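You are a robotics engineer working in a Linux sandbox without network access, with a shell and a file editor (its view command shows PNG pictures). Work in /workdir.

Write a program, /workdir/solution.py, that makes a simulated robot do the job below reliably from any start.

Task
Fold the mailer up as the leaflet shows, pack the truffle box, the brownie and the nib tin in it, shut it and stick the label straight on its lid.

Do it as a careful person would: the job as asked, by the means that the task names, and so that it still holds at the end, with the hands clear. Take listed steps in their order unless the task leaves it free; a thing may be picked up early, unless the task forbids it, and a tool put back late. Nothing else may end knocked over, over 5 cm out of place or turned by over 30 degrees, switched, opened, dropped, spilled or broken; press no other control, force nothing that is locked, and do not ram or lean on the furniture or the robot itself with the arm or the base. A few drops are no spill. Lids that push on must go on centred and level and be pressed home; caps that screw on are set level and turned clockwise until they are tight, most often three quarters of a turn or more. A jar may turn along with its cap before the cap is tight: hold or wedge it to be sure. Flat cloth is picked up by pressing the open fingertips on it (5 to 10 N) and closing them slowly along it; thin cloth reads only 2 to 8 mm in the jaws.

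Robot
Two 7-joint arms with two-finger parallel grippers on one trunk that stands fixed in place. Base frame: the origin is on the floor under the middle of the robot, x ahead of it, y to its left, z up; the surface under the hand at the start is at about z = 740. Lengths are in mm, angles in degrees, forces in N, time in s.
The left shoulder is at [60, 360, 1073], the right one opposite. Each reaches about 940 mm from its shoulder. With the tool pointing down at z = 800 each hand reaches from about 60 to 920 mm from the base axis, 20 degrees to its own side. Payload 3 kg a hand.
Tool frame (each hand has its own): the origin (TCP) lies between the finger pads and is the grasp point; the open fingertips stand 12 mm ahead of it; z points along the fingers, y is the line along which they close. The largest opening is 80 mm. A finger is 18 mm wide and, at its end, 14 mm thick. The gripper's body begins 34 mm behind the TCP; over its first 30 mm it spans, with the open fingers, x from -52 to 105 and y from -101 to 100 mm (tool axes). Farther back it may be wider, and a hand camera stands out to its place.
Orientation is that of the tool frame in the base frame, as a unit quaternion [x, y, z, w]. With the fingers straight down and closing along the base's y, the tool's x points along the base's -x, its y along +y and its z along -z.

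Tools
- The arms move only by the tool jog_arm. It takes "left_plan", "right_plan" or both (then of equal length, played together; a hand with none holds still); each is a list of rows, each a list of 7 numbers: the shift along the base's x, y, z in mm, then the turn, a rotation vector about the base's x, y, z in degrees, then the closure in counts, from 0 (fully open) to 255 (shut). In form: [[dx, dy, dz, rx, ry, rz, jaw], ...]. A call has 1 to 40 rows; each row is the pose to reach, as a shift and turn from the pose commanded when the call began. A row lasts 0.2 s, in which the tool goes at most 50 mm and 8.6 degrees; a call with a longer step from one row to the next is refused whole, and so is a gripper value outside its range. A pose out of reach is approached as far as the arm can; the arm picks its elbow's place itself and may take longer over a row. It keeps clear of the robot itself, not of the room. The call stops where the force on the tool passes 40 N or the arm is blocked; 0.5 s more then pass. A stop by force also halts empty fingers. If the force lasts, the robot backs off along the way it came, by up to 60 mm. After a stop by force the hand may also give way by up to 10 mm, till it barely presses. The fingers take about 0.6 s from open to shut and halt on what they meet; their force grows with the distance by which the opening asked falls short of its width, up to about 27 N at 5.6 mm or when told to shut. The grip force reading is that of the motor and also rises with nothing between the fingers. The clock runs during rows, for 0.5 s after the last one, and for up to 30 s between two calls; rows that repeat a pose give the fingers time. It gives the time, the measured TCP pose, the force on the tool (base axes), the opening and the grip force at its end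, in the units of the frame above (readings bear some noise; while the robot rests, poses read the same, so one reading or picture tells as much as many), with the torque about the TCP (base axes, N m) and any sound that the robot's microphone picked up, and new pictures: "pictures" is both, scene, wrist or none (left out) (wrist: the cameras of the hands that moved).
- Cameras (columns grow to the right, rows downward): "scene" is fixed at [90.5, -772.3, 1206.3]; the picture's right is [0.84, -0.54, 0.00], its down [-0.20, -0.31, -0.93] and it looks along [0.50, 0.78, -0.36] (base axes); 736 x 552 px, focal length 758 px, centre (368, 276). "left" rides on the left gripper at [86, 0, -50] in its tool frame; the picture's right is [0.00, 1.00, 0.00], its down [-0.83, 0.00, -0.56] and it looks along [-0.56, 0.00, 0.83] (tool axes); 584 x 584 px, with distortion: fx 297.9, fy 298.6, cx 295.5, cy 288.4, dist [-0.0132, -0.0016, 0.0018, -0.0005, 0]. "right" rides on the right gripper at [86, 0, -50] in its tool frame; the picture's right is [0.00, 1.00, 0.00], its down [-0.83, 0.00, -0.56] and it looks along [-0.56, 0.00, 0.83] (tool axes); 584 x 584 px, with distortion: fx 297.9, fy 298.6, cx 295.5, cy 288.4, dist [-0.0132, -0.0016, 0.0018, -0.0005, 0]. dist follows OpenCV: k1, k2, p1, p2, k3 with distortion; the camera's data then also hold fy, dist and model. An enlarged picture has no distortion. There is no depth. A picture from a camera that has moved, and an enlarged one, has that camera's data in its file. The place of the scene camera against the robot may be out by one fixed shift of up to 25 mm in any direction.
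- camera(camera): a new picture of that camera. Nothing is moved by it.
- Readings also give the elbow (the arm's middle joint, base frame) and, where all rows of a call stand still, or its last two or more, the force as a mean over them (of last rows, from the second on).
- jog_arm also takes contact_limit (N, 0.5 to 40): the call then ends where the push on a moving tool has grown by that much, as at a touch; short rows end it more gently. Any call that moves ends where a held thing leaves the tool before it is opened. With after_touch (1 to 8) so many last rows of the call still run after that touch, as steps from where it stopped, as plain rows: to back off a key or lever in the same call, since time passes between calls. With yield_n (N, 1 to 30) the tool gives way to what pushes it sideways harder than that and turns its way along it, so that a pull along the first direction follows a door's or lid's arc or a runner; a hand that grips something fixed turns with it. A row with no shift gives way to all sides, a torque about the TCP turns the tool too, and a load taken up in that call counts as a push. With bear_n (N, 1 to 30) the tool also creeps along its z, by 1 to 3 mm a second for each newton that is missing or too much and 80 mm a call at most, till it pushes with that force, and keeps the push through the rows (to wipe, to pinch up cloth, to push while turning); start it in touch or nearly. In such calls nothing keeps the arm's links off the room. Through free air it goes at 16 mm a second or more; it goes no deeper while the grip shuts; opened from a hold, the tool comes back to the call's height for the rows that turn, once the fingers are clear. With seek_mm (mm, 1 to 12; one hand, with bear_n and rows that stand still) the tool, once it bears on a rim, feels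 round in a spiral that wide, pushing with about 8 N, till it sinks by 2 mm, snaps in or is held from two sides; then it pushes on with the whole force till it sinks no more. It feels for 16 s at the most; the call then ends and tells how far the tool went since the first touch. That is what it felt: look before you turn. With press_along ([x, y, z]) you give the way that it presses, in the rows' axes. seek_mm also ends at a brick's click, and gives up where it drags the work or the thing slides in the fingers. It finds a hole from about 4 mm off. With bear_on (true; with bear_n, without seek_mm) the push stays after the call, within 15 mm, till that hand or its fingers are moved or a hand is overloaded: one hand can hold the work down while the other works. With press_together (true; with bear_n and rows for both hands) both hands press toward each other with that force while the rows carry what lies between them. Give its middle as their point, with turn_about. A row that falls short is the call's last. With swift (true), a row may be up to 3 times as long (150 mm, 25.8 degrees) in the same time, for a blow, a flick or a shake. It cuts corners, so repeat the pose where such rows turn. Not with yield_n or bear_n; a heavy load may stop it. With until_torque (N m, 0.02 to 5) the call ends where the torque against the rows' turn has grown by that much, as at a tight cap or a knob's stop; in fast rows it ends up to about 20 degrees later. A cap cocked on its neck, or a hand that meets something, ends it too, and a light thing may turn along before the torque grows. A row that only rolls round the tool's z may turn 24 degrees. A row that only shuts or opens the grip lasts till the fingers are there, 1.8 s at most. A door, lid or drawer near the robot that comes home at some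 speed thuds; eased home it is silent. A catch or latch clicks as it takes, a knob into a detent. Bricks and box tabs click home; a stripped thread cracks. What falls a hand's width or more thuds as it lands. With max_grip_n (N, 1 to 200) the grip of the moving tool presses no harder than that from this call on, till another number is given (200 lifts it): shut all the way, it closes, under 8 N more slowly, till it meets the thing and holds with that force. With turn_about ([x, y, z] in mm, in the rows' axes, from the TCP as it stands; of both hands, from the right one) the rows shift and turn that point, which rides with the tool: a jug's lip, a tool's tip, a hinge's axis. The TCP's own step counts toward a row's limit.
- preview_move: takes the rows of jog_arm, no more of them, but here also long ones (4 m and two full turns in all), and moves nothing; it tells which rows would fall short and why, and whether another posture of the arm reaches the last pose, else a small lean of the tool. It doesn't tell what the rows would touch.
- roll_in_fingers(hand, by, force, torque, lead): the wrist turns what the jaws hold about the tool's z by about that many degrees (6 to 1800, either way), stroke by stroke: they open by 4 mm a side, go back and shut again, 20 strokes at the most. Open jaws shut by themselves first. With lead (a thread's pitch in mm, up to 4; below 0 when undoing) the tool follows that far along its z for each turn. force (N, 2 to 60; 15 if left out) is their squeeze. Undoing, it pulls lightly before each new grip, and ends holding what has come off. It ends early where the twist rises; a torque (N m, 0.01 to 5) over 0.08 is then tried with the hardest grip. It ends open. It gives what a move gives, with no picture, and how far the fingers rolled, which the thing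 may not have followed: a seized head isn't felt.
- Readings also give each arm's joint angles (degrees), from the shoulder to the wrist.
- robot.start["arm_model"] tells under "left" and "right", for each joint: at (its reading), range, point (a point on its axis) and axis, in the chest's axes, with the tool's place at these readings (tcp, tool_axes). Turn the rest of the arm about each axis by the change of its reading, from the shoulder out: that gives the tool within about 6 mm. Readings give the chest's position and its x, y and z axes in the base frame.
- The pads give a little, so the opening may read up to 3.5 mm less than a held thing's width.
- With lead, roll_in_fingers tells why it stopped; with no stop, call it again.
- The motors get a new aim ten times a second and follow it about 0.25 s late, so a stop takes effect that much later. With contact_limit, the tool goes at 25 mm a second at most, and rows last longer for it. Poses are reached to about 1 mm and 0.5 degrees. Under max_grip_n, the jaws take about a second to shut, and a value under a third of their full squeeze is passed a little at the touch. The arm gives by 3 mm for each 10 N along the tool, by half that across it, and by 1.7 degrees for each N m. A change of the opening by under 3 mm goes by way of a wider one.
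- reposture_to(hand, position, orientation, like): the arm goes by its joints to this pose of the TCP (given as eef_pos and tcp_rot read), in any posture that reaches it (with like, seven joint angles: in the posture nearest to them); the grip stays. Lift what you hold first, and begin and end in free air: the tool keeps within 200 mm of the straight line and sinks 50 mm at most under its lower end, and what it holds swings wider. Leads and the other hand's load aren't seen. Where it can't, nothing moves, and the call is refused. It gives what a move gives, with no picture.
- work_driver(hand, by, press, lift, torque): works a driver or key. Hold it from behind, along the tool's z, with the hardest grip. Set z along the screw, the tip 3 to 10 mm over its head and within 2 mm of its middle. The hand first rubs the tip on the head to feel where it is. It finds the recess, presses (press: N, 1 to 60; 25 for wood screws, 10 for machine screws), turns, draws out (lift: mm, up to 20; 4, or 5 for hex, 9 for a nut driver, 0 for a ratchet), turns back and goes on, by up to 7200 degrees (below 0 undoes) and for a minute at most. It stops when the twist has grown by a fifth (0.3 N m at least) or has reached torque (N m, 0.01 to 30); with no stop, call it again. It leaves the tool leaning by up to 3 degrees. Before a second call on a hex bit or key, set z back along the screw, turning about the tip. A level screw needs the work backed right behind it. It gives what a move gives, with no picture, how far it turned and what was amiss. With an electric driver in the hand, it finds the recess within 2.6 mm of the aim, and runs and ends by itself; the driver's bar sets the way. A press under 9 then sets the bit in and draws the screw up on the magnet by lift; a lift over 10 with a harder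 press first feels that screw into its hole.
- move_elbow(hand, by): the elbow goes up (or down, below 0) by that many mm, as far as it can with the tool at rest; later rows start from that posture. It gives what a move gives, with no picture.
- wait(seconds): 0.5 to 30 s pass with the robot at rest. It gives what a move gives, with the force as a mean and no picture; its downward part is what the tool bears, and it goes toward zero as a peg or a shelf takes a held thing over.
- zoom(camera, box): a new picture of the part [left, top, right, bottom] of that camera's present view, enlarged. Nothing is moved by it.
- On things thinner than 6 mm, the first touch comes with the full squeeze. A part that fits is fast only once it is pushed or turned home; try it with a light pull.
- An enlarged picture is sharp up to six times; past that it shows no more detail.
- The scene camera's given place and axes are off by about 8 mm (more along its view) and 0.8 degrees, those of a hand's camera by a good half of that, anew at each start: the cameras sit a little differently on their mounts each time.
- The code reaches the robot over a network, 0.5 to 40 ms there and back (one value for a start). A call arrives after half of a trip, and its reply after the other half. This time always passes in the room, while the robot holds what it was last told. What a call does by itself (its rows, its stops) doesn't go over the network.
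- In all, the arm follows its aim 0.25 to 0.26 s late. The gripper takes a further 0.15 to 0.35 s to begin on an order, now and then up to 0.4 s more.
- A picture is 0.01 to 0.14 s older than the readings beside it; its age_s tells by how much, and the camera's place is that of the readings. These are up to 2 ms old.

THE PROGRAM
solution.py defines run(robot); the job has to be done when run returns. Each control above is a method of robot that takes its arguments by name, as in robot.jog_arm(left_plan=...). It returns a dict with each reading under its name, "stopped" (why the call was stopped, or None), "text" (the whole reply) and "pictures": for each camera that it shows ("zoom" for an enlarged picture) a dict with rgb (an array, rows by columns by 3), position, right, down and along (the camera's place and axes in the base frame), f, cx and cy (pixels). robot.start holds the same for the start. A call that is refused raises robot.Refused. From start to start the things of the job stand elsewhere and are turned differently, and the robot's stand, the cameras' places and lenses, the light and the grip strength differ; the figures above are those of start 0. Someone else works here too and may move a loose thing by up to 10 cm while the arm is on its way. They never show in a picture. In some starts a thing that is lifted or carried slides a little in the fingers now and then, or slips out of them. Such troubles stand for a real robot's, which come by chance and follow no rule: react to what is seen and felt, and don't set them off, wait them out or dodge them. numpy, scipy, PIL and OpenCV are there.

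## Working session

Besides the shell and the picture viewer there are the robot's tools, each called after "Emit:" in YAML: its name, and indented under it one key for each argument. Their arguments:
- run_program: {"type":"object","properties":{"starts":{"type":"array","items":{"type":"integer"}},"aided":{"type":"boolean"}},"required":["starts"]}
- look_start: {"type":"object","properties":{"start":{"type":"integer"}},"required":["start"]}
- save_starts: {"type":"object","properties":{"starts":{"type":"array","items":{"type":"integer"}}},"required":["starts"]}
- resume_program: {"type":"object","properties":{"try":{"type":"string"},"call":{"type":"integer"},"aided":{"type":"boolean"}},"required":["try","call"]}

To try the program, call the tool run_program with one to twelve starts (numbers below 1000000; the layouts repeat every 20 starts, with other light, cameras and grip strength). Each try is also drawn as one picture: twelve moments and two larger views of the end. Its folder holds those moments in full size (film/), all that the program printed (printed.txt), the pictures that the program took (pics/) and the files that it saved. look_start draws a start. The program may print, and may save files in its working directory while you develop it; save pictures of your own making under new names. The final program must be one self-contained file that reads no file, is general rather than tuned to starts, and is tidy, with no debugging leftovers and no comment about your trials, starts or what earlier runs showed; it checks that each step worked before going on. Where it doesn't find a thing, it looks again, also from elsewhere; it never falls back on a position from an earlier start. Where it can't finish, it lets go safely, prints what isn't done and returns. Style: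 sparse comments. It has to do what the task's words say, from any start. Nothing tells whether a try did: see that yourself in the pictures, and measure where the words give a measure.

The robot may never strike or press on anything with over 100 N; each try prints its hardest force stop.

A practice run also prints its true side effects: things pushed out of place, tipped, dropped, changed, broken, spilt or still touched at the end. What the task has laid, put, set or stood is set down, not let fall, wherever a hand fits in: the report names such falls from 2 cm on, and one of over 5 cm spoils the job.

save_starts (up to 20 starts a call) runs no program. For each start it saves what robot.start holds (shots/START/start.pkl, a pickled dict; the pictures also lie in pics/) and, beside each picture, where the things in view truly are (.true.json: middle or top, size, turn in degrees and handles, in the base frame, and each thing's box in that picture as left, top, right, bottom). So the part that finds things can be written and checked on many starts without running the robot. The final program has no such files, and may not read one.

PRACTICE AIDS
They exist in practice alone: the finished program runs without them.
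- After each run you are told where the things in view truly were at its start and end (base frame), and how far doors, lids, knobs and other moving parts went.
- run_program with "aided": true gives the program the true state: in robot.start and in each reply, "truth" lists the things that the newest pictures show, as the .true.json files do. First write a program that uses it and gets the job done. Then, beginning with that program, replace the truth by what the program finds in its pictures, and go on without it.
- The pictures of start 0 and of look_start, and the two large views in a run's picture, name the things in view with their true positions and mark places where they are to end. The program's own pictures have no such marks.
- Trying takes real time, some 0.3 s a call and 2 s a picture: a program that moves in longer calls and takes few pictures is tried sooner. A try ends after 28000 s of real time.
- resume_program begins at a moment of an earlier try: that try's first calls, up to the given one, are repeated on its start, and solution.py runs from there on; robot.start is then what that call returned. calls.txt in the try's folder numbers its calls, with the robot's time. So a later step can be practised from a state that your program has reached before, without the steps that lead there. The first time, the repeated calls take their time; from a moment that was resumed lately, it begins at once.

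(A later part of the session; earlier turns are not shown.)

View /tmp/m.png

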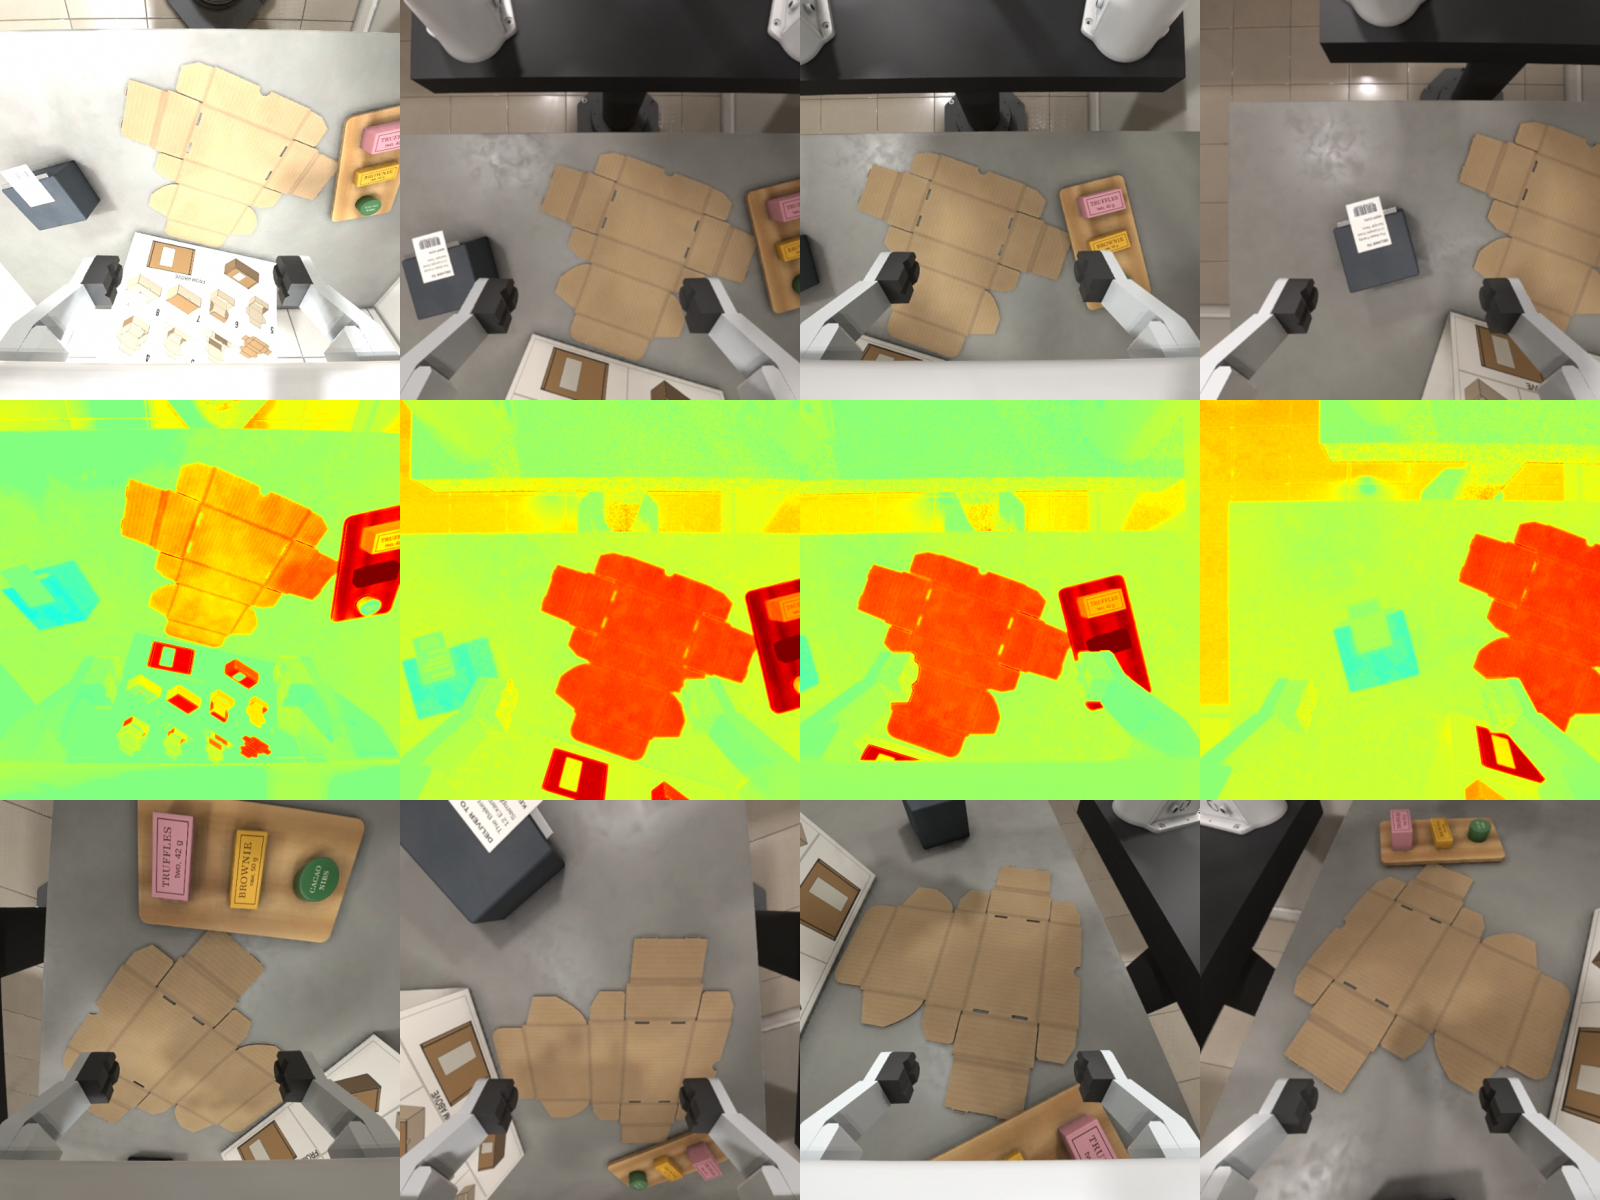

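```bash
cd /workdir; ls; cat dev/lib0.py
```

```text
L
__pycache__
dev
pics
runs
shots
solution.py
start0
import numpy as np, json, pickle, time, re
from scipy.spatial.transform import Rotation as Rot
np.set_printoptions(precision=1, suppress=True, linewidth=200)
DOWN = np.diag([-1., 1., -1.])
def rx(a): return Rot.from_euler('x', a, degrees=True).as_matrix()
def ry(a): return Rot.from_euler('y', a, degrees=True).as_matrix()
def rz(a): return Rot.from_euler('z', a, degrees=True).as_matrix()
def rotvec(M): return np.degrees(Rot.from_matrix(M).as_rotvec())
def rotmat(v): return Rot.from_rotvec(np.radians(v)).as_matrix()
def V(*a): return np.array(a, float)
def jaw_of(w): return float(np.clip(255 * (1 - w / 80.), 0, 255))

SIDE = {'left': 1, 'right': -1}
OTHER = {'left': 'right', 'right': 'left'}
def split(R, h):
    """lean (rotation vector) and roll of a tool, the roll within that wrist's range"""
    axis = np.cross(V(0, 0, -1), R[:, 2]); n = np.linalg.norm(axis)
    lean = axis / max(n, 1e-9) * np.degrees(np.arctan2(n, -R[2, 2]))
    Q = rotmat(lean).T @ R @ DOWN; s = SIDE[h]
    return np.r_[lean, s * ((s * np.degrees(np.arctan2(Q[1, 0], Q[0, 0])) + 245) % 360 - 245)]
def join(o): return rotmat(o[:3]) @ rz(o[3]) @ DOWN
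class Fail(Exception): pass
class Bot:
    def __init__(s, robot):
        s.robot = robot; s.cmd = {}; s.jaw = {}; s.n = 0; s.truth = {}; s.said = {}; s.clicks = 0; s.hiccups = 0; s.opt = {}
        s.pressing = {}; s.seen = {h: 1 for h in SIDE}
        s.take(robot.start, False)
        for h in SIDE:
            s.cmd[h] = s.pose(h)
            w = s.r[h + '_grip_width']
            s.jaw[h] = 255 if w < 10 else 0 if w > 78 else jaw_of(w)
    def take(s, r, count=True):
        s.n += count
        if 'left_eef_pos' in r: s.r = r
        if r.get('truth'): s.fresh = {t['name'] for t in r['truth']}; s.truth.update({t['name']: t for t in r['truth']})
        return r
    def pose(s, h): return V(*s.r[h + '_eef_pos']), Rot.from_quat(s.r[h + '_tcp_rot']).as_matrix()
    def force(s, h): return V(*s.r[h + '_contact_force'])
    def width(s, h): return s.r[h + '_grip_width']
    def sync(s, h): s.cmd[h] = s.pose(h)[0], s.cmd[h][1]
    def call(s, name, **k):
        r = s.take(getattr(s.robot, name)(**k))
        if r.get('stopped'): print(f'  !![{s.n}]', r['stopped'][:95])
        if 'blocked' in (r.get('stopped') or ''): print(s.r['left_joint angles'], s.r['right_joint angles']); raise Fail('blocked')
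        for l in r['text'].split('\n'):
            if 'heard' in l: print(f'  ~~[{s.n}]', l[:150]); s.clicks += l.count('click')
        for h in s.pressing if s.opt.get('servo') else (): s.cmd[h] = s.pose(h)[0] - V(0, 0, .42 * s.force(h)[2]), s.cmd[h][1]
        return r
    def play(s, paths, **kw):
        """paths: hand -> list of (p, R, jaw), one a row"""
        n = max(len(p) for p in paths.values())
        paths = {h: p + [p[-1]] * (n - len(p)) for h, p in paths.items()}
        pics = kw.pop('pictures', None)
        for i in range(0, n, 40):
            a = dict(kw)
            if not s.opt.get('servo'): a.pop('bear_on', 0)
            if pics and i + 40 >= n: a['pictures'] = pics
            for h, path in paths.items():
                p0, R0 = s.cmd[h]; s.pressing.pop(h, 0)
                a[h + '_plan'] = [[*map(float, p - p0), *map(float, rotvec(R @ R0.T)), int(round(j))] for p, R, j in path[i:i + 40]]
            r = s.call('jog_arm', **a)
            held = dict(s.pressing)
            if r['stopped']: s.pressing.clear()
            for h, path in paths.items():
                p, R, s.jaw[h] = path[min(i + 39, n - 1)]; q, Q = s.pose(h); f = s.force(h)
                if r['stopped']: s.cmd[h] = q, Q; s.seen[h] = 1
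                elif 'bear_n' in kw:
                    s.cmd[h] = q - V(0, 0, .42 * f[2] * (f[2] > 2)), R; s.seen[h] = 0
                    if kw.get('bear_on'): s.pressing[h] = kw['bear_n']
                else:
                    s.cmd[h] = p, R; off = np.linalg.norm(q - p)
                    if off > 9 or np.linalg.norm(rotvec(Q @ R.T)) > 5:
                        print(f'  !![{s.n}] short', h, p, q - p, rotvec(Q @ R.T), f, s.r[h + '_joint angles'])
                        if off > 25: raise Fail('short')
                        if np.linalg.norm(f) < 4: s.cmd[h] = q, Q; s.seen[h] = 1
                    elif np.linalg.norm(f) < 2.5 and s.seen[h] < 4 and q[2] > 790 and s.free(h):
                        s.seen[h] += 1; s.cmd[h] = p + (q - p) / s.seen[h], R
            if r['stopped']:
                for o, f in held.items():
                    s.cmd[o] = s.pose(o)[0] - V(0, 0, .42 * max(0, s.force(o)[2])), s.cmd[o][1]
                    if f'({o} hand)' in r['stopped'] and s.hiccups < 8:
                        s.hiccups += 1; print(s.force(o), s.r[o + '_joint angles']); k = i + int(re.search(r'row (\d+)', r['stopped'])[1]) - 1
                        bear(s, o, min(f, 11), -ZZ, 3); bear(s, o, f, -ZZ, 4, bear_on=True)
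                        return s.play({h: s.line(h, [p[min(k, n - 1)]]) + p[k + 1:] for h, p in paths.items()}, **kw)
                break
            for h in paths:
                if 'bear_n' not in kw and SIDE[h] * s.r[h + '_elbow'][1] > (460 if h == 'left' else 560):
                    e = s.r[h + '_elbow']; s.call('move_elbow', hand=h, by=120); print('  elbow', h, e, s.r[h + '_elbow'], s.pose(h)[0] - s.cmd[h][0])
        return r
    def free(s, h): return s.jaw[h] < 250 or not 1 < s.width(h) < 12
    def line(s, h, way, step=40., turn=7., start=None):
        p0, R0, j0 = start or (*s.cmd[h], s.jaw[h]); out = []
        for w in way:
            p = p0 if w[0] is None else V(*w[0]); R = R0 if len(w) < 2 or w[1] is None else w[1]
            j = j0 if len(w) < 3 or w[2] is None else w[2]
            st = w[3] if len(w) > 3 else step
            o0 = split(R0, h); v = split(R, h) - o0
            n = max(1, int(np.ceil(max(np.linalg.norm(p - p0) / st, np.linalg.norm(v) * 1.15 / turn) - 1e-6)))
            out += [(p0 + (p - p0) * k / n, join(o0 + v * k / n), j) for k in range(1, n + 1)]
            p0, R0, j0 = p, R, j
        return out
    def go(s, h, *way, step=40., turn=7., hold=0, **kw):
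        rows = s.line(h, way, step, turn)
        return s.play({h: rows + [rows[-1]] * hold}, **kw)
    def go2(s, ways, step=40., turn=7., hold=0, **kw):
        P = {h: s.line(h, w, step, turn) for h, w in ways.items()}
        return s.play({h: r + [r[-1]] * hold for h, r in P.items()}, **kw)
    def show(s, tag='', hands=('left', 'right')):
        t = f"[{s.n}] {tag} t={s.r['clock']:.1f}"
        for h in hands:
            p, R = s.pose(h)
            t += f" {h[0]} e={p - s.cmd[h][0]} F={s.force(h)} w={s.r[h + '_grip_width']} el={s.r[h + '_elbow'][1]:.0f}"
        s.angles(t + ''.join(f' hold={s.force(o)[2]:.0f}' for o in s.pressing if o not in hands))
    def angles(s, tag=''):
        ab = lambda n: ''.join(w[0] if w in ('left', 'right', 'front', 'back') else w[:3].title() for w in n.split()[1:])
        now = {ab(n): t['now'] for n, t in sorted(s.truth.items()) if 'now' in t}
        out = [f'{k}={a:g}' for k, a in now.items() if abs(a - s.said.get(k, 0)) > (.25 if 'Inn' in k and a > 80 or 'Top' in k and a > 60 else 1.9)]
        for o in out: s.said[o.split('=')[0]] = float(o.split('=')[1])
        t = s.truth.get('mailer'); m = t and V(*t['centre'], t['yaw'] + 90, t['tilt'])
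        if t and np.abs(m - s.said.get('m', 0)).max() > 1.5: out.append(str(m.astype(int))); s.said['m'] = m
        if out or tag: print('    ', tag, *out)
class Frame:
    def __init__(s, c, yaw): s.c = V(c[0], c[1], 740); s.R = rz(yaw); s.yaw = yaw
    def __call__(s, u, v, z): return s.c + s.R @ V(u, v, z)
    def inv(s, p): return s.R.T @ (p - s.c)
def true_frame(b):
    m = b.truth['mailer']; return Frame(m['centre'], m['yaw'] + 90)
_log = open('log.txt', 'w')
import builtins
def print(*a): builtins.print(*[round(float(x), 2) if isinstance(x, (float, np.floating)) else x for x in a], file=_log, flush=True)
def preview(b, tg):
    a = {}
    for h, (p, R) in tg.items():
        p0, R0 = b.cmd[h]
        a[h + '_plan'] = [[*map(float, p - p0), *map(float, rotvec(R @ R0.T)), int(b.jaw[h])]]
    return b.call('preview_move', **a)
TIP = 12.3
def corners(R, w=0.):
    return np.array([R @ V(x, y * (w / 2 + 14), TIP) for x in (-8.8, 8.8) for y in (-1, 1)])
def on_table(p, R, w=0., z=0.):
    """TCP over p such that the lowest corner is z above the table"""
    return V(p[0], p[1], 740 + z - corners(R, w)[:, 2].min())
class Hinge:
    def __init__(s, H, e0, n0): s.H, s.e0, s.n0 = H, e0, n0
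    def e(s, a): a = np.radians(a); return s.e0 * np.cos(a) + s.n0 * np.sin(a)
    def n(s, a): return s.e(a + 90)
    def at(s, a, r): return s.H + r * s.e(a)
    def push(s, a, r, R, w=0.):
        n = s.n(a); c = corners(R, w) - TIP * R[:, 2]
        return s.at(a, r) - n * (1.5 + (c @ n).max()) - TIP * R[:, 2]
ZZ = V(0, 0, 1)
def snap(b, cam='scene', tag=''):
    r = b.call('camera', camera=cam)
    if 'pictures' in r and not b.robot.start.get('mock'):
        pickle.dump(dict(pic=r['pictures'][cam], cam=cam, r={k: v for k, v in b.r.items() if k not in ('pictures', 'truth', 'arm_model')}, truth=b.truth), open(f'v{b.n:03d}_{cam}_{tag}.pkl', 'wb'))
def locate(b, *cams, tag=''):
    for c in cams: snap(b, c, tag)
    if 'mailer' not in b.fresh: snap(b)
    return true_frame(b)
def place(b, h, p, R, tol=.3, n=3):
    """nudge the command until the measured pose is p"""
    for _ in range(n):
        e = p - b.pose(h)[0]
        if abs(e[2]) < tol and np.linalg.norm(e) < 4 * tol: break
        b.sync(h); b.go(h, (p, R), hold=1)
    b.sync(h)
def bear(b, h, f, d, rows=3, **k): return b.go(h, (None,), hold=rows - 1, bear_n=f, press_along=list(map(float, d)), **k)
def hold(b, h, p, R, w=80., f=20, z=3):
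    q = on_table(p, R, w, z)
    b.go(h, (q + 40 * ZZ, R, jaw_of(w)), (q + 4 * ZZ, None, None, 20))
    bear(b, h, 4, -ZZ, 5)
    if f > 12: bear(b, h, 11, -ZZ, 2)
    bear(b, h, f, -ZZ, 4, bear_on=True); b.show('hold', [h])
def holding(b, h): return b.force(h)[2] > 12
def let_go(b, h, up=50):
    b.go(h, (b.pose(h)[0] + up * ZZ,), step=25, hold=1)
def lift(b, h, hinge, r, R, w, steps, gap=5., a0=0, z=.6):
    """friction lift of a flat panel by its edge; the edge point is hinge.at(0, r)"""
    inward = -hinge.e0; c = corners(R, w)
    low = c[c[:, 2] < c[:, 2].min() + .5]; low = low[low @ inward > (low @ inward).max() - .5].mean(0)
    q = hinge.at(0, r + gap) - low; q[2] = 740 + z - low[2]; j = jaw_of(w)
    b.go(h, (q + 30 * ZZ, R, j), (q + 2.5 * ZZ, None, None, 15))
    place(b, h, q, R)
    r1 = bear(b, h, min(4, steps[0][1]), inward, 6)
    if r1['stopped'] or (b.pose(h)[0] - q) @ inward > gap + 8: return False
    for f in np.arange(7.5, steps[0][1] + 1, 3.5):
        if bear(b, h, min(f, steps[0][1]), inward, 2)['stopped']: return False
    out = []
    for a, push in steps:
        p = b.cmd[h][0]; d = hinge.at(a, r) - hinge.at(a0, r)
        r1 = b.play({h: [(p + d * k, R, j) for k in (.5, 1, 1)]}, bear_n=push, press_along=list(-hinge.e((a + a0) / 2))); a0 = a
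        f = b.force(h); creep = float((p + d - b.pose(h)[0]) @ hinge.e(a)); out.append((a, round(float(f @ hinge.e(a)), 1), round(creep, 1)))
        ok = not r1['stopped'] and (out[-1][1] > push / 2 or creep < 7)
        if not ok: break
    print('lift', ok, out); b.angles()
    return ok
def arc(b, h, hinge, a0, a1, r, R, w=0., da=8, **kw):
    f = lambda x, a: x(a) if callable(x) else x
    A = np.linspace(a0, a1, int(np.ceil(abs(a1 - a0) / da)) + 1)
    return b.go(h, *[(hinge.push(a, f(r, a), f(R, a), w), f(R, a), jaw_of(w)) for a in A], **kw)
```

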